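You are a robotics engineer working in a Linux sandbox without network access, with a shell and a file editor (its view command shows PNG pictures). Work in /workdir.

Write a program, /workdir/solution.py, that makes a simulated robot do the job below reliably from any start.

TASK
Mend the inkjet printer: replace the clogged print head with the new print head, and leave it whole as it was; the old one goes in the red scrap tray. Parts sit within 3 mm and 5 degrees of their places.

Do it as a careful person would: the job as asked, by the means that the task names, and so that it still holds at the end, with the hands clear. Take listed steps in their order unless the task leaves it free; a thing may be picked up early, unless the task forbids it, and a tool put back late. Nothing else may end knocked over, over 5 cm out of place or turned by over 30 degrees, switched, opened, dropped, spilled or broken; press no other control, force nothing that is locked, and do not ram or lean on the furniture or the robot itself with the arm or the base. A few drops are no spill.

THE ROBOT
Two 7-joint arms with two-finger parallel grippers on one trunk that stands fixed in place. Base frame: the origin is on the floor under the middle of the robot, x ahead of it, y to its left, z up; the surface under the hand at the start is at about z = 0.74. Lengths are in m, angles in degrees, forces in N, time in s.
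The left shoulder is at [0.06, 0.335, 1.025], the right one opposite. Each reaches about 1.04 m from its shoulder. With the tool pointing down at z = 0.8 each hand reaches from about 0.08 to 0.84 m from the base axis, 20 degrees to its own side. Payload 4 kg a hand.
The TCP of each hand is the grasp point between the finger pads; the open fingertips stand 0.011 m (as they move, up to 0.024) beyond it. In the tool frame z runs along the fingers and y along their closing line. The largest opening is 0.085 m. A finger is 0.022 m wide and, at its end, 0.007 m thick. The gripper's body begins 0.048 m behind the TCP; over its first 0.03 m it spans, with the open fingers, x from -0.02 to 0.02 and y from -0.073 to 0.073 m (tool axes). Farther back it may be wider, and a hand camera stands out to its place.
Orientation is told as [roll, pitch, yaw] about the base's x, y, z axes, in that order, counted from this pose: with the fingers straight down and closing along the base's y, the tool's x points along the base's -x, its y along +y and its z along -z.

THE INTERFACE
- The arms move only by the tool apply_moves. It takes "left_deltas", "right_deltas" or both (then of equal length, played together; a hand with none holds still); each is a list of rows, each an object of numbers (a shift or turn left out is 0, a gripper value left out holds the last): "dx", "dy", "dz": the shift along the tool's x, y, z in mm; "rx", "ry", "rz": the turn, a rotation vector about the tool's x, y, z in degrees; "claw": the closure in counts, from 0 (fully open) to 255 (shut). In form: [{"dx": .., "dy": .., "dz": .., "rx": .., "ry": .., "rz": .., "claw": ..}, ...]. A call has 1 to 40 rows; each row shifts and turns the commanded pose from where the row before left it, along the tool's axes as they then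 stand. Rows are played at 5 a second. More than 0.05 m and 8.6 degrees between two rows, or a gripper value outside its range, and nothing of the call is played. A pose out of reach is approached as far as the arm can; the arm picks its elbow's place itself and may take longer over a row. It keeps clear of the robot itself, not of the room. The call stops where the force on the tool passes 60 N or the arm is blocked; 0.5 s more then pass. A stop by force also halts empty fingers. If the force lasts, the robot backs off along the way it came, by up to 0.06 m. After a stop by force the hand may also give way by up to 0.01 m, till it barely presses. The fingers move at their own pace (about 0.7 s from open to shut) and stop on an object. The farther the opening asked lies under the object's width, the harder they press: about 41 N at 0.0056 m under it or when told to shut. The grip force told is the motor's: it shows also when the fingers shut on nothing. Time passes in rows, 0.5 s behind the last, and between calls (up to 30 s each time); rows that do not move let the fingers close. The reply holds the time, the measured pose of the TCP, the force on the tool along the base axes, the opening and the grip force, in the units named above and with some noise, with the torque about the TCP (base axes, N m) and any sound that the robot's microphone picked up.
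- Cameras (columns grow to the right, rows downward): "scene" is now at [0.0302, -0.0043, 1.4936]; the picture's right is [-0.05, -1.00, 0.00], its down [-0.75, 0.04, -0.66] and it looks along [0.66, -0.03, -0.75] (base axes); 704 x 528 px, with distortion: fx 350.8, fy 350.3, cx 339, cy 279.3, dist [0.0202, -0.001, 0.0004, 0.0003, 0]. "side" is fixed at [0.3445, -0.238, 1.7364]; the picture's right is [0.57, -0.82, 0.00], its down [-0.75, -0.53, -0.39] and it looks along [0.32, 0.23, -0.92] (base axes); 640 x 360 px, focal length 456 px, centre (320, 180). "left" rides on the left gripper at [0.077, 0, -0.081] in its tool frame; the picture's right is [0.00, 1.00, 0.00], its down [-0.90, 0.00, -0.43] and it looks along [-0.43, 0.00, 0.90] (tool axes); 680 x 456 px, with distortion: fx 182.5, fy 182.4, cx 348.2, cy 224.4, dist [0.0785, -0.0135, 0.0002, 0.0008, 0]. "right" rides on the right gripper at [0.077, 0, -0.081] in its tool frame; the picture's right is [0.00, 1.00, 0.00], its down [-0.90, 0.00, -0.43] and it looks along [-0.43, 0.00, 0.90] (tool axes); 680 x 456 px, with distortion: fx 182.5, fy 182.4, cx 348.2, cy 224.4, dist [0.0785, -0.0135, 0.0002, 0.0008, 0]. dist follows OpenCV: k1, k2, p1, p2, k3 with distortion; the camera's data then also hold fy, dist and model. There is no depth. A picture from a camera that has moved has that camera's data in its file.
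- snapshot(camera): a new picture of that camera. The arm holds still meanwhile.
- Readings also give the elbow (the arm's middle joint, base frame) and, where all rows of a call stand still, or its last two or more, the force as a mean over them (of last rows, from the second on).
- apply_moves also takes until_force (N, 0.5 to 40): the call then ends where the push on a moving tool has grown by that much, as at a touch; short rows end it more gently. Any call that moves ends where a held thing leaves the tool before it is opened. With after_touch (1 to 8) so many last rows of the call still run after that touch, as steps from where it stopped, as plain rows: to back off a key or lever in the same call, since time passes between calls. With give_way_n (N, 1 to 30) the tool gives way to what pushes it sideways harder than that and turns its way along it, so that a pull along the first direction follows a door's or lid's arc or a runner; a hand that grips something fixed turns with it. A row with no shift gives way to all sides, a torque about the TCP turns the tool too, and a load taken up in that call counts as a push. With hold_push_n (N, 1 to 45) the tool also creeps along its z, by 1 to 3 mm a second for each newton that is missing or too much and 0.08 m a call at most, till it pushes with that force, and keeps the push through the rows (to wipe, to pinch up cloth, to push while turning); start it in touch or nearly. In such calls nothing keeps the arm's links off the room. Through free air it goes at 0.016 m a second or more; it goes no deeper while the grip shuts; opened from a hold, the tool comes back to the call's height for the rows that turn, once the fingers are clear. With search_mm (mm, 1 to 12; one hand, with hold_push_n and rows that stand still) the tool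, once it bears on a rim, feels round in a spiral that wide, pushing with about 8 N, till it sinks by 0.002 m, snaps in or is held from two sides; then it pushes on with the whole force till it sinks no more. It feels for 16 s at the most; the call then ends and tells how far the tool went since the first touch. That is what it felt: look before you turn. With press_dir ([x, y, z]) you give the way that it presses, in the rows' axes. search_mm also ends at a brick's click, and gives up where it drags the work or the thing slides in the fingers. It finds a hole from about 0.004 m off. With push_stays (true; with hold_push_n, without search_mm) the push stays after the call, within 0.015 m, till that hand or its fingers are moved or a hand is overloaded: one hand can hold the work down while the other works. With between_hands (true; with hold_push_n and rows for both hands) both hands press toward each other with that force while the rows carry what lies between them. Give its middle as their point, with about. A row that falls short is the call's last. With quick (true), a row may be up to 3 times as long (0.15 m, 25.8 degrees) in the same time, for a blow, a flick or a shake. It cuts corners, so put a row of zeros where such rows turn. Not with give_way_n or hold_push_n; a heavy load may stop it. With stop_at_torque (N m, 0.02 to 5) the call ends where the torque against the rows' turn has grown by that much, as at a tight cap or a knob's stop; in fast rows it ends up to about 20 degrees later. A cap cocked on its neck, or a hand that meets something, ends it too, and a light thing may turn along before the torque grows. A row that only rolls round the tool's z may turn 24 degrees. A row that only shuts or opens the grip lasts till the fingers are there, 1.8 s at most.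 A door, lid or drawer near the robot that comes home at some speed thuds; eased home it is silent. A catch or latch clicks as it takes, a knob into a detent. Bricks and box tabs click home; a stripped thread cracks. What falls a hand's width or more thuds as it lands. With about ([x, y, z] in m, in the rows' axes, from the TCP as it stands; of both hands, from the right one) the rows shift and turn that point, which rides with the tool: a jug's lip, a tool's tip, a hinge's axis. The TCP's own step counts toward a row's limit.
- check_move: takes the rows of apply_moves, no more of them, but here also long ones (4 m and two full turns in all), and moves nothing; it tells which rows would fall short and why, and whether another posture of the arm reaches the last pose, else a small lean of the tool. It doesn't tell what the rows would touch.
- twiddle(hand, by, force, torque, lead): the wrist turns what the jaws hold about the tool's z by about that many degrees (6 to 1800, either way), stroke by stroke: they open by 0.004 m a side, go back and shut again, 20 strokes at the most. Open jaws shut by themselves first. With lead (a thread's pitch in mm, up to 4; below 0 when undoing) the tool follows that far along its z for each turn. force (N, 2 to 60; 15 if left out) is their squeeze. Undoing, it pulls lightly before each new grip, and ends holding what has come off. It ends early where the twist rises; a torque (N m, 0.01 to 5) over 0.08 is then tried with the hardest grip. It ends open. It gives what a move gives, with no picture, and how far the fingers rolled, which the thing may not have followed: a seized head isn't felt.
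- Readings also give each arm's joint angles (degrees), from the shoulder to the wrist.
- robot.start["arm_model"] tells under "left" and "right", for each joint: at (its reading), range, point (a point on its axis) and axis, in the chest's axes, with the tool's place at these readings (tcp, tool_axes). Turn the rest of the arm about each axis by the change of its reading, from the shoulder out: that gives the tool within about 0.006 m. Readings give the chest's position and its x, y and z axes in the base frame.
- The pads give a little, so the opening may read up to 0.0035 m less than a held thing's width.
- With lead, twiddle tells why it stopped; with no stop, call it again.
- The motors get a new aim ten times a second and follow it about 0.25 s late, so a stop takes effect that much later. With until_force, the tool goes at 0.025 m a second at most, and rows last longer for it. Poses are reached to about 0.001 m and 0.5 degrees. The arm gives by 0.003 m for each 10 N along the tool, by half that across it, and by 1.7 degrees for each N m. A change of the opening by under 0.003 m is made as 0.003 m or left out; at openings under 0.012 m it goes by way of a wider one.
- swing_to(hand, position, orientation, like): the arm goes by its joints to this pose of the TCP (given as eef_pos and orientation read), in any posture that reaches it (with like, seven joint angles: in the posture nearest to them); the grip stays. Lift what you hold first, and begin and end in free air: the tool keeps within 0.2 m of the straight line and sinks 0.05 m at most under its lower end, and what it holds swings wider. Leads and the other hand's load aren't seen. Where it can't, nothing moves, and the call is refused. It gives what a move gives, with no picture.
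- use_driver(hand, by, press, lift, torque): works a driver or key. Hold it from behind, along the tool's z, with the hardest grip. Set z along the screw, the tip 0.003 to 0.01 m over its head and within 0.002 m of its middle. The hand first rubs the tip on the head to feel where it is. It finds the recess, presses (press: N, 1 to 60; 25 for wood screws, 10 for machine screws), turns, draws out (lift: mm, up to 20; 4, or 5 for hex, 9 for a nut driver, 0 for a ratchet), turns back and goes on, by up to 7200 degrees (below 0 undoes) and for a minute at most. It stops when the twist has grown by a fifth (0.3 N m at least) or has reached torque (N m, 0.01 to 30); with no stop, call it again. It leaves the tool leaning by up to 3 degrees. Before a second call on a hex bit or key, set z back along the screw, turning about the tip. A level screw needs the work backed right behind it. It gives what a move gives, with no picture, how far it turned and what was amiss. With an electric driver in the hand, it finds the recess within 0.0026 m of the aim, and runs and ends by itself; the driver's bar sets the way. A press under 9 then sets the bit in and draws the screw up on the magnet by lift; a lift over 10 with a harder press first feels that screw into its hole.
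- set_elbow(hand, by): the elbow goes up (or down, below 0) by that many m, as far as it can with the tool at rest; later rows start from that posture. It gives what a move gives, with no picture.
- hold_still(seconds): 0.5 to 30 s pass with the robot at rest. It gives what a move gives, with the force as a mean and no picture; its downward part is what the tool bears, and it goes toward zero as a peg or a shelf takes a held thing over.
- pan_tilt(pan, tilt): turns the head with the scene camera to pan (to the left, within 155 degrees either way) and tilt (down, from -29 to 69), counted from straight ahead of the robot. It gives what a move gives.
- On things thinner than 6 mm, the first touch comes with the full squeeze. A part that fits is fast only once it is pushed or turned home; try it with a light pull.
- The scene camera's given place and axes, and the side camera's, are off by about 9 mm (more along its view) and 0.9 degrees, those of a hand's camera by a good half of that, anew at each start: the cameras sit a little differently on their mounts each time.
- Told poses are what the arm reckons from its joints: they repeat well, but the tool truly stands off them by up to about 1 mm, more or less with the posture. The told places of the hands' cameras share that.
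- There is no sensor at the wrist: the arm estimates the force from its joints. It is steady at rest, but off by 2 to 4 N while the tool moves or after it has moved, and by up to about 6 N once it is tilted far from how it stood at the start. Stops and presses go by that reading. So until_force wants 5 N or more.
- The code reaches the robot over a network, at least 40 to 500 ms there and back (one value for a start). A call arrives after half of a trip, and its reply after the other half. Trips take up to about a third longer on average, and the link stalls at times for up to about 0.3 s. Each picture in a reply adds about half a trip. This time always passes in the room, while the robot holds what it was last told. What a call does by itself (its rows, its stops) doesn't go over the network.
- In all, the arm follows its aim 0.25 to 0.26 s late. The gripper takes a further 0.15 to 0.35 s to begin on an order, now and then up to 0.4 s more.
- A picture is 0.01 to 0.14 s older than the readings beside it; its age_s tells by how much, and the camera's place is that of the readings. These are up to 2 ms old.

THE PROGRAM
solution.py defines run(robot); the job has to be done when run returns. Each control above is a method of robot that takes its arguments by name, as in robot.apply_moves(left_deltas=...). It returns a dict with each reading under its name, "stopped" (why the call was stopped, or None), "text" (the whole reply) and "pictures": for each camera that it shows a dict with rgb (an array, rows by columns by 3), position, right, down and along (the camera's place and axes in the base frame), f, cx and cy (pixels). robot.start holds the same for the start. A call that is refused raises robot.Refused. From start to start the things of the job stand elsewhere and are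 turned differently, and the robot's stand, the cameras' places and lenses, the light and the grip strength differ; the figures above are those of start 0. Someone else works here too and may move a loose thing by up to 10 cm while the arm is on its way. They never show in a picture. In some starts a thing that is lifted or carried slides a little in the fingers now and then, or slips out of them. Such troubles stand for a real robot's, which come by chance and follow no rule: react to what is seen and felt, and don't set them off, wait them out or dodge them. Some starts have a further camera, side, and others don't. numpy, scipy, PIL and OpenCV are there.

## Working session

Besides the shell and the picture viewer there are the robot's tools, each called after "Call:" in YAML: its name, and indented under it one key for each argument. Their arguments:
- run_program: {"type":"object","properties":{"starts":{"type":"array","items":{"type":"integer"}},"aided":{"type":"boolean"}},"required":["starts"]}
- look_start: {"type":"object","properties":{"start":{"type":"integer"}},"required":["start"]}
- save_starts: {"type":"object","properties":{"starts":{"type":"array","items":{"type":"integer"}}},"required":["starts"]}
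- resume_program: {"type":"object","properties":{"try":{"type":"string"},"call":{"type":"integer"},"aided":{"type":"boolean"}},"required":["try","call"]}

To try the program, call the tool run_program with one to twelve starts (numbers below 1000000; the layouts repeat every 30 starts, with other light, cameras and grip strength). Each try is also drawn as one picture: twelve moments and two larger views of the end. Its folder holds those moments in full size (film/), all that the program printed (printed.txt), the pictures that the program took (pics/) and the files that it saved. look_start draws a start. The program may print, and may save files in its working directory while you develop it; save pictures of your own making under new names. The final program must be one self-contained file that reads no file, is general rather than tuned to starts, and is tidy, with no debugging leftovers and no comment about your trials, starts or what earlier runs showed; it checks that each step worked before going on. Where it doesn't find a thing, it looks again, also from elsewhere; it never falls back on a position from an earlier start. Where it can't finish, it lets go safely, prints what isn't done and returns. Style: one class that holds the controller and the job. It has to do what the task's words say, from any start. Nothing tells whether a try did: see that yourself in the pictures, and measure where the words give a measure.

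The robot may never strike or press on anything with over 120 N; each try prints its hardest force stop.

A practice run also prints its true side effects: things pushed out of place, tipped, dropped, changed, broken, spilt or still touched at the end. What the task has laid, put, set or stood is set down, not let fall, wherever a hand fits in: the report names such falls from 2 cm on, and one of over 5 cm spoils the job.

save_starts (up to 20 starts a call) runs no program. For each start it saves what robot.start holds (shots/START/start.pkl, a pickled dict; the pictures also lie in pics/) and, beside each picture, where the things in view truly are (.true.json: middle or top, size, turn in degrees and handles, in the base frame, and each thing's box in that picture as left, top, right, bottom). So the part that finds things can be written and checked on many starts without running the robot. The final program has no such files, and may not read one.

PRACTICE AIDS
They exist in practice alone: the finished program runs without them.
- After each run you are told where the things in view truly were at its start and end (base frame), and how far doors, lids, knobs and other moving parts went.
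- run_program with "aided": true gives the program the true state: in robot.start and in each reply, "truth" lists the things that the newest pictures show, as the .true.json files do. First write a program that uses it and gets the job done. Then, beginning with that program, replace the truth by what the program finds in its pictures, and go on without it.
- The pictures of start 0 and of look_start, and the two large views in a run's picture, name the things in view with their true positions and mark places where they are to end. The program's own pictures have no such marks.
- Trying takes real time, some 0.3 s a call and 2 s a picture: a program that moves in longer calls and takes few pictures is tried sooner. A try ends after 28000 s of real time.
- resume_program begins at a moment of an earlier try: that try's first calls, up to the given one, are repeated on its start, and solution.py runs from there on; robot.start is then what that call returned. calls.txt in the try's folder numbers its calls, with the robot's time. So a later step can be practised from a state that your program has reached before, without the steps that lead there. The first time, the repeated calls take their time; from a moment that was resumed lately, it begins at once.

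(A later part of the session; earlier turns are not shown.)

```bash
cd /workdir && wc -l src/*.py dev/debug.py && cat src/a_geom.py src/b_models.py
```

```text
  200 src/a_geom.py
   62 src/b_models.py
  116 src/c_views.py
  213 src/d_search.py
  132 src/e_plan.py
  609 src/f_job.py
   75 dev/debug.py
 1407 total
import functools
import itertools
from types import SimpleNamespace

import cv2
import numpy as np
from scipy.spatial import ConvexHull
from scipy.spatial.transform import Rotation

MM = 1e-3
UP = np.array([0.0, 0.0, 1.0])
TABLE_Z = 0.74
AIR = -1
TABLE, DARK, GREY, WHITE, BLUE, CYAN, MAGENTA, YELLOW, RED, STAIN, ORANGE, SLATE, NOTE = range(13)
PAINTS = np.array([  # red, green, blue, spread of the log brightness, spread of the hue
    (0.71, 0.95, 1.19, 0.35, 0.04), (0.26, 0.28, 0.30, 0.45, 0.07), (0.60, 0.67, 0.72, 0.28, 0.06),
    (1.15, 1.22, 1.22, 0.38, 0.05), (0.31, 0.56, 0.92, 0.35, 0.12), (0.41, 0.94, 1.21, 0.30, 0.12),
    (0.99, 0.50, 0.77, 0.35, 0.18), (1.19, 1.11, 0.41, 0.35, 0.15), (0.82, 0.30, 0.29, 0.40, 0.20),
    (0.50, 0.31, 0.45, 0.35, 0.13), (0.80, 0.57, 0.25, 0.40, 0.17), (0.51, 0.55, 0.59, 0.25, 0.05),
    (1.31, 1.36, 1.04, 0.25, 0.09)], np.float32)
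COLOURS = PAINTS[:, :3]


# ---------------------------------------------------------------- poses (4 x 4 matrices)

def rigid(shift=(0, 0, 0), turn=(0, 0, 0)):
    """Pose or poses from a shift in metres and a rotation vector in degrees."""
    shift, turn = np.broadcast_arrays(np.asarray(shift, float), np.asarray(turn, float))
    pose = np.tile(np.eye(4), shift.shape[:-1] + (1, 1))
    matrices = Rotation.from_rotvec(np.radians(turn).reshape(-1, 3)).as_matrix()
    pose[..., :3, :3] = matrices.reshape(shift.shape[:-1] + (3, 3))
    pose[..., :3, 3] = shift
    return pose


def inverse(pose):
    return np.linalg.inv(pose)


def place(pose, points):
    """Points of a pose's frame in the frame that the pose is given in."""
    return points @ np.swapaxes(pose[..., :3, :3], -1, -2) + pose[..., None, :3, 3]


def shifted(pose, shift):
    return rigid(shift) @ pose


def turn_of(pose):
    return Rotation.from_matrix(pose[..., :3, :3]).as_rotvec(degrees=True)


def yaw_of(pose):
    return np.degrees(np.arctan2(pose[..., 1, 0] - pose[..., 0, 1], pose[..., 0, 0] + pose[..., 1, 1]))


def tilt_of(pose):
    return np.degrees(np.arccos(np.clip(pose[..., 2, 2], -1, 1)))


def yawed(angles):
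    return rigid(turn=np.multiply.outer(angles, UP))


def gap(first, second):
    """Distance and angle between two poses."""
    step = inverse(first) @ second
    return np.linalg.norm(step[:3, 3]), np.linalg.norm(turn_of(step))


def unit(vectors):
    return vectors / np.maximum(np.linalg.norm(vectors, axis=-1, keepdims=True), 1e-9)


def grid(*axes):
    return np.stack(np.meshgrid(*axes, indexing="ij"), -1).reshape(-1, len(axes))


def spread(low, high, pitch):
    """Middles of equal cells, each about one pitch long."""
    count = max(1, round((high - low) / pitch))
    return low + (np.arange(count) + 0.5) * (high - low) / count


# ---------------------------------------------------------------- shapes (painted boxes)

def blocks(rows, marks=(), dots=()):
    """A shape from rows (x0, x1, y0, y1, z0, z1, paint) and dots (x, y, z, radius, paint), in mm.

    Marks are flat rows that lie on a face; dots lie on a face that looks up."""
    def corners(table):
        return np.sort(np.reshape([row[:6] for row in table], (-1, 3, 2)), -1).swapaxes(1, 2) * MM
    return SimpleNamespace(
        boxes=corners(rows), paints=[row[6] for row in rows],
        marks=corners(marks), mark_paints=[row[6] for row in marks],
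        dots=[(np.array(dot[:3]) * MM, dot[3] * MM, dot[4]) for dot in dots])


def within(box, points, margin=0.0):
    return ((points >= box[0] - margin) & (points <= box[1] + margin)).all(-1)


def paint_at(shape, points):
    paint = np.full(points.shape[:-1], AIR)
    for box, colour in zip(shape.boxes, shape.paints):
        paint[within(box, points)] = colour
    solid = paint != AIR
    for box, colour in zip(shape.marks, shape.mark_paints):
        paint[solid & within(box, points, (box[0] == box[1]) * 0.4 * MM)] = colour
    for middle, radius, colour in shape.dots:
        near = np.linalg.norm(points - middle, axis=-1) < radius
        paint[solid & near & (abs(points[..., 2] - middle[2]) < 0.4 * MM)] = colour
    return paint


def add_skin(shape, pitch):
    """Gives the shape sample points on its outer faces, with normals and paints."""
    points, normals = [], []
    for box, axis, side in itertools.product(shape.boxes, range(3), range(2)):
        face = grid(*[[box[side, k]] if k == axis else spread(*box[:, k], pitch) for k in range(3)])
        points.append(face)
        normals.append(np.tile(np.eye(3)[axis] * (2 * side - 1), (len(face), 1)))
    points, normals = np.vstack(points), np.vstack(normals)
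    keep = np.flatnonzero(paint_at(shape, points + 0.2 * MM * normals) == AIR)
    keep = np.random.default_rng(0).permutation(keep)
    shape.skin, shape.normals = points[keep], normals[keep]
    shape.skin_paints = paint_at(shape, shape.skin - 0.2 * MM * shape.normals)


def add_outline(shape, pitch, rounded):
    """Gives the shape sample points on its edges and paint borders, with the faces that meet there."""
    rows = []
    for box, axis in itertools.product([*shape.boxes, *shape.marks], range(3)):
        if box[0, axis] < box[1, axis]:
            line = grid(*[spread(*box[:, k], pitch) if k == axis else np.unique(box[:, k]) for k in range(3)])
            rows += [(point, np.eye(3)[axis - 1], np.eye(3)[axis - 2]) for point in line]
    for middle, radius, _ in shape.dots:
        for angle in spread(0, 2 * np.pi, min(pitch / radius, 0.7)):
            outward = np.array([np.cos(angle), np.sin(angle), 0])
            rows.append((middle + radius * outward, outward, UP))
    points, first, second = map(np.array, zip(*rows))
    around = np.stack([first + second, second - first, -first - second, first - second], 1)
    paint = paint_at(shape, points[:, None] + 0.2 * MM * around)
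    solid = paint != AIR
    flat = (solid.sum(1) == 2) & (np.where(solid, paint, 99).min(1) != paint.max(1))
    corner = solid.sum(1) == 1
    outward = -(around * solid[..., None]).sum(1)
    faces = np.stack([unit(axis * (outward * axis).sum(1, keepdims=True)) for axis in (first, second)], 1)
    faces[flat] = unit(outward[flat])[:, None]
    keep = np.flatnonzero(flat | corner)
    keep = keep[np.unique(points[keep].round(5), axis=0, return_index=True)[1]]
    keep = np.random.default_rng(0).permutation(keep)
    shape.outline, shape.faces = points[keep], faces[keep]
    shape.tangents = np.cross(first, second)[keep]
    shape.roundness = rounded * (corner & (paint.max(1) == shape.paints[0]))[keep]


def resting_turns(corners):
    """The turns that lay a shape on each large face of its hull, the upright one first."""
    hull = ConvexHull(corners)
    sides = corners[hull.simplices[:, 1:]] - corners[hull.simplices[:, :1]]
    normals, face = np.unique(hull.equations[:, :3].round(4) + 0, axis=0, return_inverse=True)
    areas = np.bincount(face.ravel(), np.linalg.norm(np.cross(sides[:, 0], sides[:, 1]), axis=1) / 2)
    normals = np.array(sorted(normals[areas > 700 * MM ** 2], key=lambda normal: normal[2]))
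    return rigid(turn=unit(np.cross(normals + (1e-6, 0, 0), -UP)) * np.degrees(np.arccos(-normals[:, 2:])))


def underside(shape, poses):
    """The height of a shape's lowest corner, counted from its frame's origin."""
    return (poses[..., 2, :3] @ shape.corners.T).min(-1)


def with_yaws(turns, step=15):
    return (yawed(np.arange(0, 360, step))[:, None] @ turns).reshape(-1, 4, 4)


def model(rows, marks=(), dots=(), pitch=2.5, rounded=0.0):
    shape = blocks(rows, marks, dots)
    add_skin(shape, 2 * pitch * MM)
    add_outline(shape, pitch * MM, rounded * MM)
    shape.corners = np.vstack([grid(*box.T) for box in shape.boxes])
    shape.rests = resting_turns(shape.corners)
    return shape


def cast(things, origin, rays, table=True):
    """Follows rays to the first of the (shape, pose) pairs or the table: their lengths and paints."""
    reach = (TABLE_Z - origin[2]) / np.minimum(rays[:, 2], -1e-6) if table else np.full(len(rays), np.inf)
    paint = np.full(len(rays), TABLE)
    for shape, pose in things:
        start, ways = (origin - pose[:3, 3]) @ pose[:3, :3], rays @ pose[:3, :3] + 1e-12
        before, slopes = reach.copy(), 1 / ways.T
        for box in shape.boxes:
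            low, high = (box[0] - start)[:, None] * slopes, (box[1] - start)[:, None] * slopes
            enter, leave = np.minimum(low, high).max(0), np.maximum(low, high).min(0)
            reach = np.where((enter > 0) & (enter < leave) & (enter < reach), enter, reach)
        hit = reach < before
        found = paint_at(shape, start + ways[hit] * (reach[hit, None] + 0.02 * MM))
        paint[hit] = np.where(found == AIR, shape.paints[0], found)
    return reach, paint


# ---------------------------------------------------------------- the things
# Each part's frame lies in the middle of its bounds, turned as it sits in the printer:
# x to the back, y to the left. The printer's frame lies on the table under the head's seat.

def head_model(stains=(), smears=()):
    return model(
        [(-31.7, 31.5, -26.2, 26.2, -24.5, -11, DARK), (-31.7, -22.6, -26.2, 26.2, -11, 5, DARK),
         (-31.7, -24.1, -14.6, 14.6, 5, 24.5, BLUE)],
        marks=[(-31.7, -31.7, -11, 11, -22, -10, ORANGE), *smears],
        dots=[*stains, (-10, -11, -11, 5, CYAN), (5, -11, -11, 5, MAGENTA), (20, -11, -11, 5, YELLOW),
              (5, 16, -11, 2.8, GREY)])


def cartridge_model(half, body, stripes):
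    marks = [(-19, 25, 1 - half, half - 1, 26, 26, WHITE)]
    for low, high, paint in stripes:
        marks += [(-26.3, 4.1, low, high, 26, 26, paint), (-26.3, -26.3, low, high, 1, 26, paint)]
    return model([(-26.3, 26.3, -half, half, -25.5, 26, body)], marks)


SHAPES = {
    "printer": model(
        [(-100, 148, -189, 189, 0, 48, WHITE), (-100, -81, -160, 160, 48, 82, WHITE),
         (-97, 58, 160, 186, 48, 108, WHITE), (-97, 58, -186, -160, 48, 108, WHITE),
         (58, 145, -186, 186, 48, 120, WHITE), (52, 58, -160, 160, 48, 107, DARK), (71.5, 137, -111, 91, 120, 123, SLATE),
         (-81, 52, -160, 160, 48, 49, DARK), (-44, 44, -32, 32, 49, 70, DARK),
         (-44, 44, 27, 32, 70, 100, DARK), (-44, 44, -32, -27, 70, 100, DARK),
         (-44, -33, -27, 27, 70, 100, DARK), (33, 44, -27, 27, 70, 100, DARK)],
        marks=[(76, 111, 99, 168, 120, 120, NOTE), (-100, -100, -112, 112, 8, 26, DARK)],
        dots=[(x, 172.5, 108, 5.7, SLATE) for x in (-59.7, -37.1, -14.5)], pitch=4, rounded=10),
    "tray": model(
        [(-64, 64, -64, 64, 0, 4, RED), (-64, 64, 61, 64, 4, 29, RED), (-64, 64, -64, -61, 4, 29, RED),
         (61, 64, -61, 61, 4, 29, RED), (-64, -61, -61, 61, 4, 29, RED)], pitch=4, rounded=2),
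    "colour cartridge": cartridge_model(15.1, GREY, [(-12.6, -4.2, YELLOW), (-4.2, 4.2, MAGENTA), (4.2, 12.6, CYAN)]),
    "black cartridge": cartridge_model(10.1, DARK, [(-7.2, 7.2, DARK)]),
    "new head": head_model(),
    "old head": head_model([(-8, 0, -11, 10.5, STAIN), (14, -7, -11, 12, STAIN), (12, 13, -11, 8, STAIN)],
                           [(-31.7, -24.1, -8, 13, 24.5, 24.5, STAIN), (-31.7, -31.7, -8, 13, 10, 24.5, STAIN)]),
}
SEATS = {"colour cartridge": rigid((5 * MM, -11 * MM, 110 * MM)), "black cartridge": rigid((5 * MM, 16 * MM, 110 * MM)),
         "new head": rigid((0, 0, 95 * MM)), "old head": rigid((0, 0, 95 * MM))}


def tip_length(width):
    """How far the fingertips stand beyond the grasp point."""
    return np.interp(width, (0, 0.03, 0.053, 0.07, 0.085), (0.024, 0.023, 0.0205, 0.0165, 0.011))


def gripper_shape(width):
    """Fingers, knuckles, body, wrist and camera in the tool's frame."""
    pad, tip = width / 2 / MM, tip_length(width) / MM
    rows = [(-38, 38, -42, 42, -125, -78), (-47, 47, -47, 47, -350, -125), (-60, -38, -20, 20, -125, -75),
            (55, 102, -20, 20, -125, -70), (40, 85, -48, 48, -175, -125)]
    for side in (-1, 1):
        rows += [(-11, 11, side * pad, side * (pad + 7), tip - 8, tip),
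                 (-11, 11, side * pad, side * (pad + 14), tip - 38, tip - 8),
                 (-19, 19, side * max(pad - 3, 0), side * (pad + 26), -48, tip - 38),
                 (-14, 14, side * (pad + 26), side * (48 + pad / 2), -48, tip - 56),
                 (-20, 20, 0, side * (63 + pad / 4), -95, -48)]
    return blocks([row + (DARK,) for row in rows])
```

```bash
cd /workdir && cat src/c_views.py src/d_search.py
```

```text
# ---------------------------------------------------------------- pictures

def make_view(picture, correction, blockers):
    """An undistorted picture whose colours are scaled so that the table has its usual blue."""
    lens = np.array([[picture["f"], 0, picture["cx"]], [0, picture.get("fy", picture["f"]), picture["cy"]], [0, 0, 1]])
    distortion = np.array(picture.get("dist", np.zeros(5)), float)
    image = cv2.undistort(np.float32(picture["rgb"]) + 1, lens, distortion)
    valid = cv2.undistort(np.ones(image.shape[:2], np.float32), lens, distortion) > 0.999
    told = rigid(picture["position"])
    told[:3, :3] = Rotation.from_matrix(np.transpose([picture[key] for key in ("right", "down", "along")])).as_matrix()
    pixels = image[valid][::7]
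    red, green, blue = pixels.T
    bluish = pixels[(blue > 1.2 * red) & (green > 1.08 * red) & (blue > 1.04 * green) & (green > 0.8 * np.median(green))]
    table = np.median(bluish, 0) if len(bluish) > 100 else COLOURS[TABLE] * 160
    image *= np.float32(COLOURS[TABLE] / table)
    valid = cv2.erode(np.uint8(valid), np.ones((7, 7)), borderValue=0)
    return SimpleNamespace(image=image, valid=valid, lens=lens, pose=told @ correction, blockers=blockers)


def project(view, points):
    """Pixels of base-frame points; points behind the camera fall outside the picture."""
    local = (points - view.pose[:3, 3]) @ view.pose[:3, :3]
    return local[..., :2] / np.maximum(local[..., 2:], 1e-4) * np.diag(view.lens)[:2] + view.lens[:2, 2]


def rays_through(view, pixels):
    flat = (pixels - view.lens[:2, 2]) / np.diag(view.lens)[:2]
    return unit(np.column_stack([flat, np.ones(len(flat))])) @ view.pose[:3, :3].T


def look_up(image, pixels):
    """Values at the nearest pixels; those outside get the border's."""
    nearest = np.clip(pixels + 0.5, 0, (image.shape[1] - 1, image.shape[0] - 1)).astype(int)
    return image[nearest[..., 1], nearest[..., 0]]


def unblocked(view, pixels, distances):
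    """Which pixels are inside the picture and not hidden by a gripper."""
    reach = cast(view.blockers, view.pose[:3, 3], rays_through(view, pixels), table=False)[0]
    return (look_up(view.valid, pixels) > 0) & (reach > distances)


# ---------------------------------------------------------------- fitting shapes to edges

def match_edges(view, shape, pose, things, span):
    """Pairs the visible points of a shape's outline with the picture's edges, up to span pixels away."""
    eye = view.pose[:3, 3]
    points, tangents = place(pose, shape.outline), shape.tangents @ pose[:3, :3].T
    distances, pixels = np.linalg.norm(points - eye, axis=1), project(view, points)
    along = project(view, points + MM * tangents) - pixels
    across = unit(along)[:, ::-1] * (1, -1)
    facing = np.einsum("nfk,nk->nf", shape.faces @ pose[:3, :3].T, unit(eye - points)).max(1)
    keep = np.flatnonzero((facing > 0.1) & unblocked(view, pixels, distances))
    keep = keep[cast(things, eye, unit(points[keep] - eye))[0] > distances[keep] - 2 * MM]
    paints = np.stack([cast(things, eye, rays_through(view, pixels[keep] + side * across[keep]))[1]
                       for side in (-3, -0.6, 0.6, 3)], 1)
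    steps, plain = np.diff(COLOURS[paints], axis=1), paints[:, 1] == paints[:, 2]
    steps[plain] = abs(steps[plain]) + [[0], [0.05], [0]]
    strongest = np.einsum("nkc,nc->nk", steps, steps[:, 1]).argmax(1) == 1
    sharp = (shape.roundness[keep] == 0) & (shape.faces[keep, 0] != shape.faces[keep, 1]).any(1)
    usable = strongest & (sharp | ~plain)
    keep, steps, plain = keep[usable], steps[usable, 1], plain[usable]
    offsets = np.arange(-span - 1, span + 1.1, 0.5)
    lines = np.float32(pixels[keep, None] + offsets[:, None] * across[keep, None])
    profile = cv2.remap(view.image, lines, None, cv2.INTER_LINEAR) if len(keep) else np.zeros((0, len(offsets), 3))
    rise = np.einsum("nkc,nc->nk", profile[:, 2:] - profile[:, :-2], unit(steps))
    rise[plain] = abs(rise[plain])
    peaks = (rise[:, 1:-1] >= rise[:, :-2]) & (rise[:, 1:-1] > rise[:, 2:])
    full = 0.15 * np.linalg.norm(steps, axis=1, keepdims=True) * (0.4 + profile.mean((1, 2))[:, None]) + 0.03
    strength = np.clip(rise[:, 1:-1] / full, 0, 1.5) * peaks
    best, rows = (strength / (1 + (offsets[2:-2] / span) ** 2)).argmax(1), np.arange(len(keep))
    before, peak, after = (rise[rows, best + k] for k in range(3))
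    found = offsets[best + 2] + np.clip(0.25 * (after - before) / (2 * peak - before - after + 1e-9), -0.25, 0.25)
    return SimpleNamespace(
        points=points[keep], across=across[keep], targets=pixels[keep] + found[:, None] * across[keep], offsets=found,
        strength=np.minimum(strength[rows, best], 1), length=np.linalg.norm(along[keep], axis=1) * (1 - 0.5 * plain),
        noise=np.hypot(0.5 + 0.2 * plain, shape.roundness[keep] * view.lens[0, 0] / distances[keep]))


def unpack(states, slack, pivot, mount_slack):
    """The motions of a group and of a camera's mount, from states that count in slacks.

    A slack says how far off each may be: three shifts in mm and three turns in degrees."""
    moves = np.split(states * np.r_[slack, mount_slack] * np.tile([MM, MM, MM, 1, 1, 1], 2), 4, axis=-1)
    return pivot @ rigid(*moves[:2]) @ inverse(pivot), rigid(*moves[2:])


def fit(views, group, others, slack, pivot, mount_slack=(0,) * 6, state=np.zeros(12), spans=(5, 3, 2, 2)):
    """Moves a rigid group of (shape, pose) pairs about a pivot, and the camera on its mount, till the edges agree.

    Returns the group's motion, the mount's and the share of the edges found."""
    def arrange(state):
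        motion, mount = unpack(state, slack, pivot, mount_slack)
        return motion, mount, [SimpleNamespace(**{**vars(view), "pose": view.pose @ mount}) for view in views]

    def misses(state):
        trial, _, seen = arrange(state)
        return np.concatenate([((project(seen[k], place(trial @ inverse(motion), m.points)) - m.targets) * m.across).sum(1)
                               for k, m in matches])

    for span in spans:
        motion, _, seen = arrange(state)
        moved = [(shape, motion @ pose) for shape, pose in group]
        matches = [(k, match_edges(view, *thing, moved + others, span)) for k, view in enumerate(seen) for thing in moved]
        strength, noise, length = (np.concatenate([vars(m)[key] for _, m in matches]) for key in ("strength", "noise", "length"))
        error = misses(state)
        slopes = np.stack([misses(state + step) - error for step in 0.01 * np.eye(12)], 1) / 0.01
        change = np.zeros(12)
        for width in (0.6 * span, 0.4 * span, 0.3 * span):
            weight = 0.2 * (strength / noise) ** 2 / (1 + ((error + slopes @ change) / np.maximum(width, noise)) ** 2) ** 2
            change = -np.linalg.solve(slopes.T * weight @ slopes + np.eye(12), slopes.T * weight @ error + state)
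        state = state + change
    agree = np.minimum(2 * strength, 1) * np.exp(-0.5 * ((error + slopes @ change) / (1.5 * noise)) ** 2)
    return *arrange(state)[:2], (agree * length).sum() / (length.sum() + 3)


# ---------------------------------------------------------------- maps of the table top

CELL = 2 * MM
MAP_CORNER = np.array([0.0, -0.9])
MAP_SHAPE = (900, 600)


def map_points(step=1):
    """The points of the table that the cells of a map stand for."""
    rows, columns = np.mgrid[:MAP_SHAPE[0]:step, :MAP_SHAPE[1]:step] + (step - 1) / 2
    return np.dstack([np.dstack([columns, rows]) * CELL + MAP_CORNER, np.full(rows.shape, TABLE_Z)])


def map_at(chart, points):
    return look_up(chart, (points[..., :2] - MAP_CORNER) / CELL)


def disc(radius):
    return cv2.getStructuringElement(cv2.MORPH_ELLIPSE, (2 * round(radius) + 1,) * 2)


def relief(things):
    """A map of the heights of things, as seen from straight above."""
    heights, points = np.full(MAP_SHAPE, TABLE_Z, np.float32), map_points()
    for shape, pose in things:
        corners, sky = place(pose, shape.corners)[:, :2], pose[:3, 3] + 100 * UP
        near = within((corners.min(0), corners.max(0)), points[..., :2], CELL)
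        rays = unit(points[near] - sky)
        heights[near] = np.maximum(heights[near], sky[2] + rays[:, 2] * cast([(shape, pose)], sky, rays)[0])
    return heights


def rise_needed(heights, poses, points):
    """How far each pose has to go up to bring its points clear of a map of heights."""
    rises = []
    for chunk in np.array_split(poses, len(poses) * len(points) // 200000 + 1):
        placed = place(chunk, points)
        rises.append((map_at(heights, placed) - placed[..., 2]).max(1))
    return np.concatenate(rises)


def chart_clutter(view, things):
    """Maps what is neither table nor a known thing: its greatest possible height, and where it is bulky."""
    paints = predict(view, things)[1]
    bare = cv2.medianBlur(np.uint8(likelihoods(view.image)[..., TABLE] > -2), 3) > 0
    known = cv2.dilate(np.uint8(paints != TABLE), disc(4)) > 0
    points = map_points(2)
    foreign = cv2.morphologyEx(np.uint8(look_up(~bare & ~known, project(view, points))), cv2.MORPH_OPEN, disc(1))
    bulk = cv2.morphologyEx(foreign, cv2.MORPH_OPEN, disc(14))
    column, height = foreign > 0, np.zeros(foreign.shape, np.float32)
    for level in np.arange(0.01, 0.3, 0.01):
        height[column] = level
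        column &= ~look_up(bare, project(view, points + level * UP))
    beyond_front_edge = np.cumsum(foreign == 0, 1) > 20
    height = np.minimum(height, 6 * CELL * cv2.distanceTransform(foreign, cv2.DIST_L2, 3)) * beyond_front_edge
    return [chart.repeat(2, 0).repeat(2, 1) for chart in (TABLE_Z + height, cv2.dilate(bulk, disc(2)) > 0)]


# ---------------------------------------------------------------- searching by colour

QUARTER_TURNS = rigid(turn=Rotation.create_group("O").as_rotvec(degrees=True))
ALL_TURNS = rigid(turn=Rotation.random(3000, 0).as_rotvec(degrees=True))


def likelihoods(colours):
    """For each colour and paint, the log likelihood against the best fitting paint: from -4 to 0."""
    bright, usual = colours.mean(-1, keepdims=True) + 1e-3, COLOURS.mean(1)
    hue, hues = colours / bright, COLOURS / usual[:, None]
    hue_miss = (hue ** 2).sum(-1, keepdims=True) - 2 * hue @ hues.T + (hues ** 2).sum(1)
    brighter = np.log(bright / usual) / PAINTS[:, 3]
    variance = PAINTS[:, 4] ** 2 + (0.012 / bright) ** 2
    likely = -0.5 * (np.maximum(brighter, -brighter / 1.6) ** 2 + hue_miss / variance) - np.log(PAINTS[:, 3] * variance)
    return np.maximum(likely - np.maximum(likely.max(-1, keepdims=True), 1), -4)


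def predict(view, things):
    """The distance and the paint that each pixel should show."""
    height, width = view.valid.shape
    rays = rays_through(view, grid(np.arange(0, height, 2), np.arange(0, width, 2))[:, ::-1] + 0.5)
    return [layer.reshape(-1, (width + 1) // 2).repeat(2, 0).repeat(2, 1)[:height, :width]
            for layer in cast(things, view.pose[:3, 3], rays)]


def weigh(view, things, bulk):
    """Gives the view its evidence of something besides the known things: odds for each paint, and edges by direction."""
    smooth = cv2.GaussianBlur(view.image, (3, 3), 0.6)
    likely = likelihoods(smooth)
    view.depth, paints = predict(view, things + view.blockers)
    expected = np.max([np.where(cv2.dilate(np.uint8(paints == k), disc(2)), likely[..., k], -3) for k in range(len(PAINTS))], 0)
    rays = rays_through(view, grid(*map(np.arange, paints.shape))[:, ::-1]).reshape(*paints.shape, 3)
    unknown = (paints == TABLE) & map_at(bulk, view.pose[:3, 3] + rays * view.depth[..., None])
    view.odds = (likely - np.where(unknown, 0, expected)[..., None]).astype(np.float32)
    view.depth[view.valid == 0] = 0
    jumps = cv2.morphologyEx(np.float32(paints + np.log(view.depth + MM)), cv2.MORPH_GRADIENT, disc(2)) > 0.08
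    grey = np.log(smooth.mean(2) + 0.1)
    slope = (cv2.Sobel(grey, cv2.CV_32F, 1, 0) + 1j * cv2.Sobel(grey, cv2.CV_32F, 0, 1)) * ~(jumps | unknown)
    turned = slope[..., None] * np.exp(-1j * np.pi / 8 * np.arange(8))
    edges = cv2.dilate(np.float32(np.clip(2.5 * (abs(turned.real) - 2 * abs(turned.imag)) - 0.3, 0, 1)), disc(1))
    view.edges = cv2.GaussianBlur(edges, (0, 0), 1.2) - cv2.blur(edges, (25, 25))


def glimpse(view, points):
    """The flat index of each point's pixel, and whether the point lies before the known things."""
    index = look_up(np.arange(view.depth.size).reshape(view.depth.shape), project(view, points))
    rays = points - view.pose[:3, 3]
    return index, np.einsum("...c,...c", rays, rays) < (view.depth.ravel()[index] + 5 * MM) ** 2


def evidence(views, shape, poses, count):
    """How well each pose explains weighed views, from so many points of the shape's skin and of its outline."""
    scores = []
    for chunk in np.array_split(poses, len(poses) * count // 50000 + 1):
        skin, outline, score = place(chunk, shape.skin[:count]), place(chunk, shape.outline[:count]), 0
        nudged = place(chunk, shape.outline[:count] + MM * shape.tangents[:count])
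        for view in views:
            eyes = unit(np.einsum("nij,ni->nj", chunk[:, :3, :3], view.pose[:3, 3] - chunk[:, :3, 3]))
            index, seen = glimpse(view, skin)
            odds = view.odds.ravel()[index * len(PAINTS) + shape.skin_paints[:count]]
            score = score + (np.maximum(eyes @ shape.normals[:count].T, 0) * seen * odds).mean(1)
            index, seen = glimpse(view, outline)
            along = project(view, nudged) - project(view, outline)
            direction = np.int64(np.arctan2(along[..., 1], along[..., 0]) * 8 / np.pi + 12.5) % 8
            facing = np.maximum(eyes @ shape.faces[:count, 0].T, eyes @ shape.faces[:count, 1].T) > 0.05
            score = score + (facing * seen * view.edges.ravel()[index * 8 + direction]).mean(1)
        scores.append(score / len(views))
    return np.concatenate(scores)


def shortlist(views, shape, poses, keep):
    """The few distinct poses with the most evidence."""
    for count, share in ((25, 20000), (90, 1500), (500, 500)):
        poses = poses[np.argsort(-evidence(views, shape, poses, count))[:share]]
    kept = []
    while len(poses) and len(kept) < keep:
        kept.append(poses[0])
        far = np.linalg.norm(poses[:, :3, 3] - poses[0, :3, 3], axis=1) > 0.012
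        poses = poses[far | (np.linalg.norm(turn_of(inverse(poses[0]) @ poses), axis=1) > 25)]
    return kept


def rough_state(views, group, slack, pivot, mount_slack):
    """A state to start a fit from, found by sampling ever closer round the guesses with the most evidence."""
    random, mean, covariance = np.random.default_rng(0), np.zeros(12), 2 * np.eye(12)
    for _ in range(12):
        states = random.multivariate_normal(mean, covariance, 500)
        motions, mounts = unpack(states, slack, pivot, mount_slack)
        scores = -0.003 * (states ** 2).sum(1)
        for view, (shape, pose) in itertools.product(views, group):
            count = min(len(shape.skin) // 8, 500)
            poses = view.pose @ inverse(view.pose @ mounts) @ motions @ pose
            scores += evidence([view], shape, poses, count) * count / 500
        best = states[np.argsort(-scores)[:60]]
        mean, covariance = best.mean(0), 0.7 * np.cov(best.T) + 0.3 * covariance
    return mean


def resting_poses(views, shape, turns, places, heights):
    """The turns at the places where the views show most of the shape's paints, each let down on the heights."""
    ball = shape.skin[:100] * np.linspace(0.3, 0.9, 100)[:, None]
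    middles = rigid(np.column_stack([places, np.zeros(len(places))]))
    middles[:, 2, 3] = rise_needed(heights, middles, ball)
    promise = 0
    for view in views:
        index, seen = glimpse(view, place(middles, ball))
        promise += (view.odds[..., np.unique(shape.skin_paints)].max(2).clip(0).ravel()[index] * seen).mean(1)
    places = places[np.argsort(-promise)[:200000 // len(turns)]]
    poses = np.repeat(turns, len(places), 0)
    poses[:, :2, 3] = np.tile(places, (len(turns), 1))
    poses[:, 2, 3] = rise_needed(heights, poses, 0.9 * np.vstack([shape.corners, shape.skin[:60]]))
    poses[:, 2, 3] -= 0.1 * underside(shape, poses)
    return poses


def colour_agreement(views, thing, others):
    """The share of a thing's visible skin that has its own paint in the pictures; rare paints count more."""
    (shape, pose), fits, paints = thing, [[0.0]], [[TABLE]]
    points = place(pose, shape.skin[:700])
    for view in views:
        eye = view.pose[:3, 3]
        pixels, distances = project(view, points), np.linalg.norm(points - eye, axis=1)
        seen = unblocked(view, pixels, distances) & (cast([thing] + others, eye, unit(points - eye))[0] > distances - MM)
        seen &= (shape.normals[:700] @ pose[:3, :3].T * unit(eye - points)).sum(1) > 0.2
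        paints.append(shape.skin_paints[:700][seen])
        likely = likelihoods(look_up(view.image, pixels[seen]))[np.arange(seen.sum()), paints[-1]]
        fits.append(np.minimum((likely + 4) / 3, 1))
    fits, paints = np.concatenate(fits), np.concatenate(paints)
    return np.average(fits, weights=np.bincount(paints)[paints] ** -0.5)


def refine(views, shape, pose, others, slack, axes=np.eye(4)):
    """A sighting of one shape: its pose fitted to the edges, and how far edges and colours bear it out."""
    pivot = shifted(axes, pose[:3, 3] - axes[:3, 3])
    motion, _, edges = fit(views, [(shape, pose)], others, slack, pivot)
    colours = colour_agreement(views, (shape, motion @ pose), others)
    odds = evidence(views, shape, (motion @ pose)[None], 600)[0]
    return SimpleNamespace(pose=motion @ pose, edges=edges, colours=colours, odds=odds, merit=edges + colours + 2 * odds,
                           sure=edges > 0.5 and colours > 0.55 and odds > 0.15)


def best_sighting(views, shape, poses, others, slack, axes=np.eye(4)):
    return max((refine(views, shape, pose, others, slack, axes) for pose in poses), key=lambda sighting: sighting.merit)


def recognise(views, shape, turns, places, heights, others, slack):
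    """The best sighting of a shape that lies in one of the turns near one of the places."""
    poses = shortlist(views, shape, resting_poses(views, shape, turns, places, heights), 8)
    found = best_sighting(views, shape, poses, others, slack)
    twins = found.pose @ QUARTER_TURNS
    twins = twins[(abs(twins[:, None, 2, :3] - turns[None, :, 2, :3]).max(2) < 0.25).any(1)]
    twins[:, 2, 3] += underside(shape, found.pose) - underside(shape, twins)
    return best_sighting(views, shape, [found.pose, *shortlist(views, shape, twins, 4)], others, slack)
```

```bash
cd /workdir && cat src/e_plan.py
```

```text
# ---------------------------------------------------------------- arms, grasps and routes

DOWN = np.diag([-1.0, 1.0, -1.0, 1.0])
SHOULDERS = {"left": np.array([0.06, 0.335, 1.025]), "right": np.array([0.06, -0.335, 1.025])}
WIDEST = 0.085
STANDOFF = rigid((0, 0, -0.06))
ROW_KEYS = ("dx", "dy", "dz", "rx", "ry", "rz")


def tool_pose(point, yaw, lean=(0, 0, 0)):
    """The tool at a point: fingers down and turned by yaw, then leant by a level rotation vector."""
    return rigid(point, lean) @ yawed(yaw) @ DOWN


def azimuth_of(vectors):
    return np.degrees(np.arctan2(vectors[..., 1], vectors[..., 0]))


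def posture(hand, poses):
    """The wrist's place, counted from the shoulder, and its roll, counted from the middle of its range."""
    arm = poses[..., :3, 3] - 0.31 * poses[..., :3, 2] - SHOULDERS[hand]
    return arm, (yaw_of(poses @ DOWN) - azimuth_of(arm)) % 360 - 180


def effort(hand, poses):
    """How awkward tool poses are for an arm that must also rise from them; infinite when out of reach."""
    arm, roll = posture(hand, poses)
    reach, lean = np.linalg.norm(arm + 0.06 * UP, axis=-1), tilt_of(poses @ DOWN)
    inward = -(unit(arm * (1, 1, 0)) * poses[..., :3, 2]).sum(-1)
    cost = lean / 25 + (lean / 50) ** 4 + (roll / 125) ** 4 + 50 * np.maximum(reach - 0.68, 0) + 4 * np.maximum(inward, 0)
    return np.where((abs(reach - 0.51) < 0.205) & (lean < 63) & (abs(roll) < 140) & (inward < 0.4), cost, np.inf)


def between(hand, start, end, pitch):
    """Even steps from one tool pose to another, the way round that keeps the wrist within its range."""
    ends = np.array([start, end])
    arms, rolls = posture(hand, ends)
    yaws = azimuth_of(arms) + rolls + 180
    states = np.column_stack([ends[:, :3, 3], turn_of(ends @ DOWN @ yawed(-yaws)), yaws])
    change = states[1] - states[0]
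    count = int(max(np.linalg.norm(change[:3]) / pitch, (np.linalg.norm(change[3:6]) + abs(change[6])) / 8) + 0.999) or 1
    path = states[0] + np.arange(1, count + 1)[:, None] / count * change
    return tool_pose(path[:, :3], path[:, 6], path[:, 3:6])


def steps_through(hand, waypoints, pitch):
    return np.concatenate([waypoints[:1]] + [between(hand, *pair, pitch) for pair in zip(waypoints, waypoints[1:])])


def rows_along(poses):
    steps = inverse(poses[:-1]) @ poses[1:]
    return [dict(zip(ROW_KEYS, row)) for row in np.column_stack([steps[:, :3, 3] / MM, turn_of(steps)]).tolist()]


def widened(heights, margin):
    return cv2.dilate(heights, disc(margin / CELL))


def detour(hand, start, end, heights):
    """The pose by which the way between two poses is short and leads over little but bare table."""
    path, heights = between(hand, start, end, 0.01), widened(heights, 0.05) - TABLE_Z
    vias = shifted(path[len(path) // 2], grid(*[np.arange(-0.2, 0.21, 0.02)] * 2, [0]))
    cost = 0.01 * np.minimum(effort(hand, vias), 1000)
    for stop in (start[:3, 3], end[:3, 3]):
        legs = vias[:, :3, 3] - stop
        cost += np.linalg.norm(legs, axis=1) * (1 + 30 * map_at(heights, stop + spread(0, 1, 0.05)[:, None, None] * legs)).mean(0)
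    return vias[cost.argmin()]


def route(hand, waypoints, points, heights, pitch):
    """Steps that keep the tool's points above the heights: straight up, through the waypoints, straight down."""
    path = steps_through(hand, waypoints, pitch)
    levels = np.pad(path[:, 2, 3] + np.maximum(rise_needed(heights, path, points), 0), 1, mode="edge")
    path[:, 2, 3] = np.max([levels[:-2], levels[1:-1], levels[2:]], 0)
    return np.concatenate([steps_through(hand, [waypoints[0], *path], 1.5 * pitch), between(hand, path[-1], waypoints[-1], 0.012)])


def viewpoints(hand, middle, points, heights):
    """Up to three tool poses above the heights from which the hand's camera sees a point from different sides."""
    outward, found = middle - SHOULDERS[hand], []
    leans = np.multiply.outer(np.arange(0, 51, 10), unit(np.cross(outward, UP)))
    for roll in (-105, 0, 105):
        poses = tool_pose(middle, azimuth_of(outward) + 180 + roll, leans) @ rigid((0, 0, -0.1))
        poses[:, 2, 3] += np.maximum(rise_needed(heights, poses, points), 0)
        costs = effort(hand, poses) + 20 * poses[:, 2, 3]
        if costs.min() < np.inf:
            found.append(poses[costs.argmin()])
    return found


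@functools.cache
def gripper_points(millimetres):
    """Points all over the gripper at this opening, closer together on the fingers."""
    points = []
    for box in gripper_shape(millimetres * MM).boxes:
        pitch = 0.005 if box[1, 2] > -0.04 else 0.012
        lattice = grid(*[np.linspace(low, high, int((high - low) / pitch) + 2) for low, high in box.T])
        points.append(lattice[~within(box, lattice, -1e-6)])
    return np.vstack(points)


@functools.cache
def grasps_of(name):
    """The ways to take a part by two opposite faces; those straight down on its top are fit to seat it."""
    shape, grasps, axes = SHAPES[name], [], np.eye(3)
    depths = (0.017 if "head" in name else 0.013, 0.009)
    for box, axis, angle, flip, depth in itertools.product(shape.boxes, range(3), range(0, 360, 15), (1, -1), depths):
        half, closing = (box[1] - box[0]) / 2, flip * axes[axis]
        approach = np.cos(np.radians(angle)) * axes[axis - 1] + np.sin(np.radians(angle)) * axes[axis - 2]
        extent, width = approach ** 2 @ half, 2 * half[axis]
        pose = rigid(box.mean(0) - approach * (max(extent - depth, 3 * MM - extent) + tip_length(width)))
        pose[:3, :3] = np.column_stack([np.cross(closing, approach), closing, approach])
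        points = np.vstack([gripper_points(round(width / MM) + gape) for gape in (2, 20)])
        points = place(pose, points[points[:, 2] > -0.06])
        if not any(within(other, points).any() for other in shape.boxes):
            seating = (axis, angle, depth) == (0, 180, depths[0]) and (box == shape.boxes[-1]).all()
            grasps.append(SimpleNamespace(pose=pose, width=width, seating=seating, cost=0.5 * (not seating) + (depth < 0.01)))
    return grasps


def clear_of(heights, poses, width, gape):
    """Which tool poses leave room for the open fingers, for their way in and for their closing."""
    opened, closed = gripper_points(round((width + gape) / MM)), gripper_points(round(width / MM))
    return rise_needed(heights, poses, np.vstack([opened, closed[closed[:, 2] > 0], place(STANDOFF, opened[::3])])) < -1.5 * MM


def fit_to_seat(name, grip):
    """Whether a part with this pose in the tool's frame can be pressed into its seat."""
    gaps = [gap(inverse(grip), grasp.pose) for grasp in grasps_of(name) if grasp.seating]
    return any(distance < 0.01 and angle < 10 for distance, angle in gaps)
```

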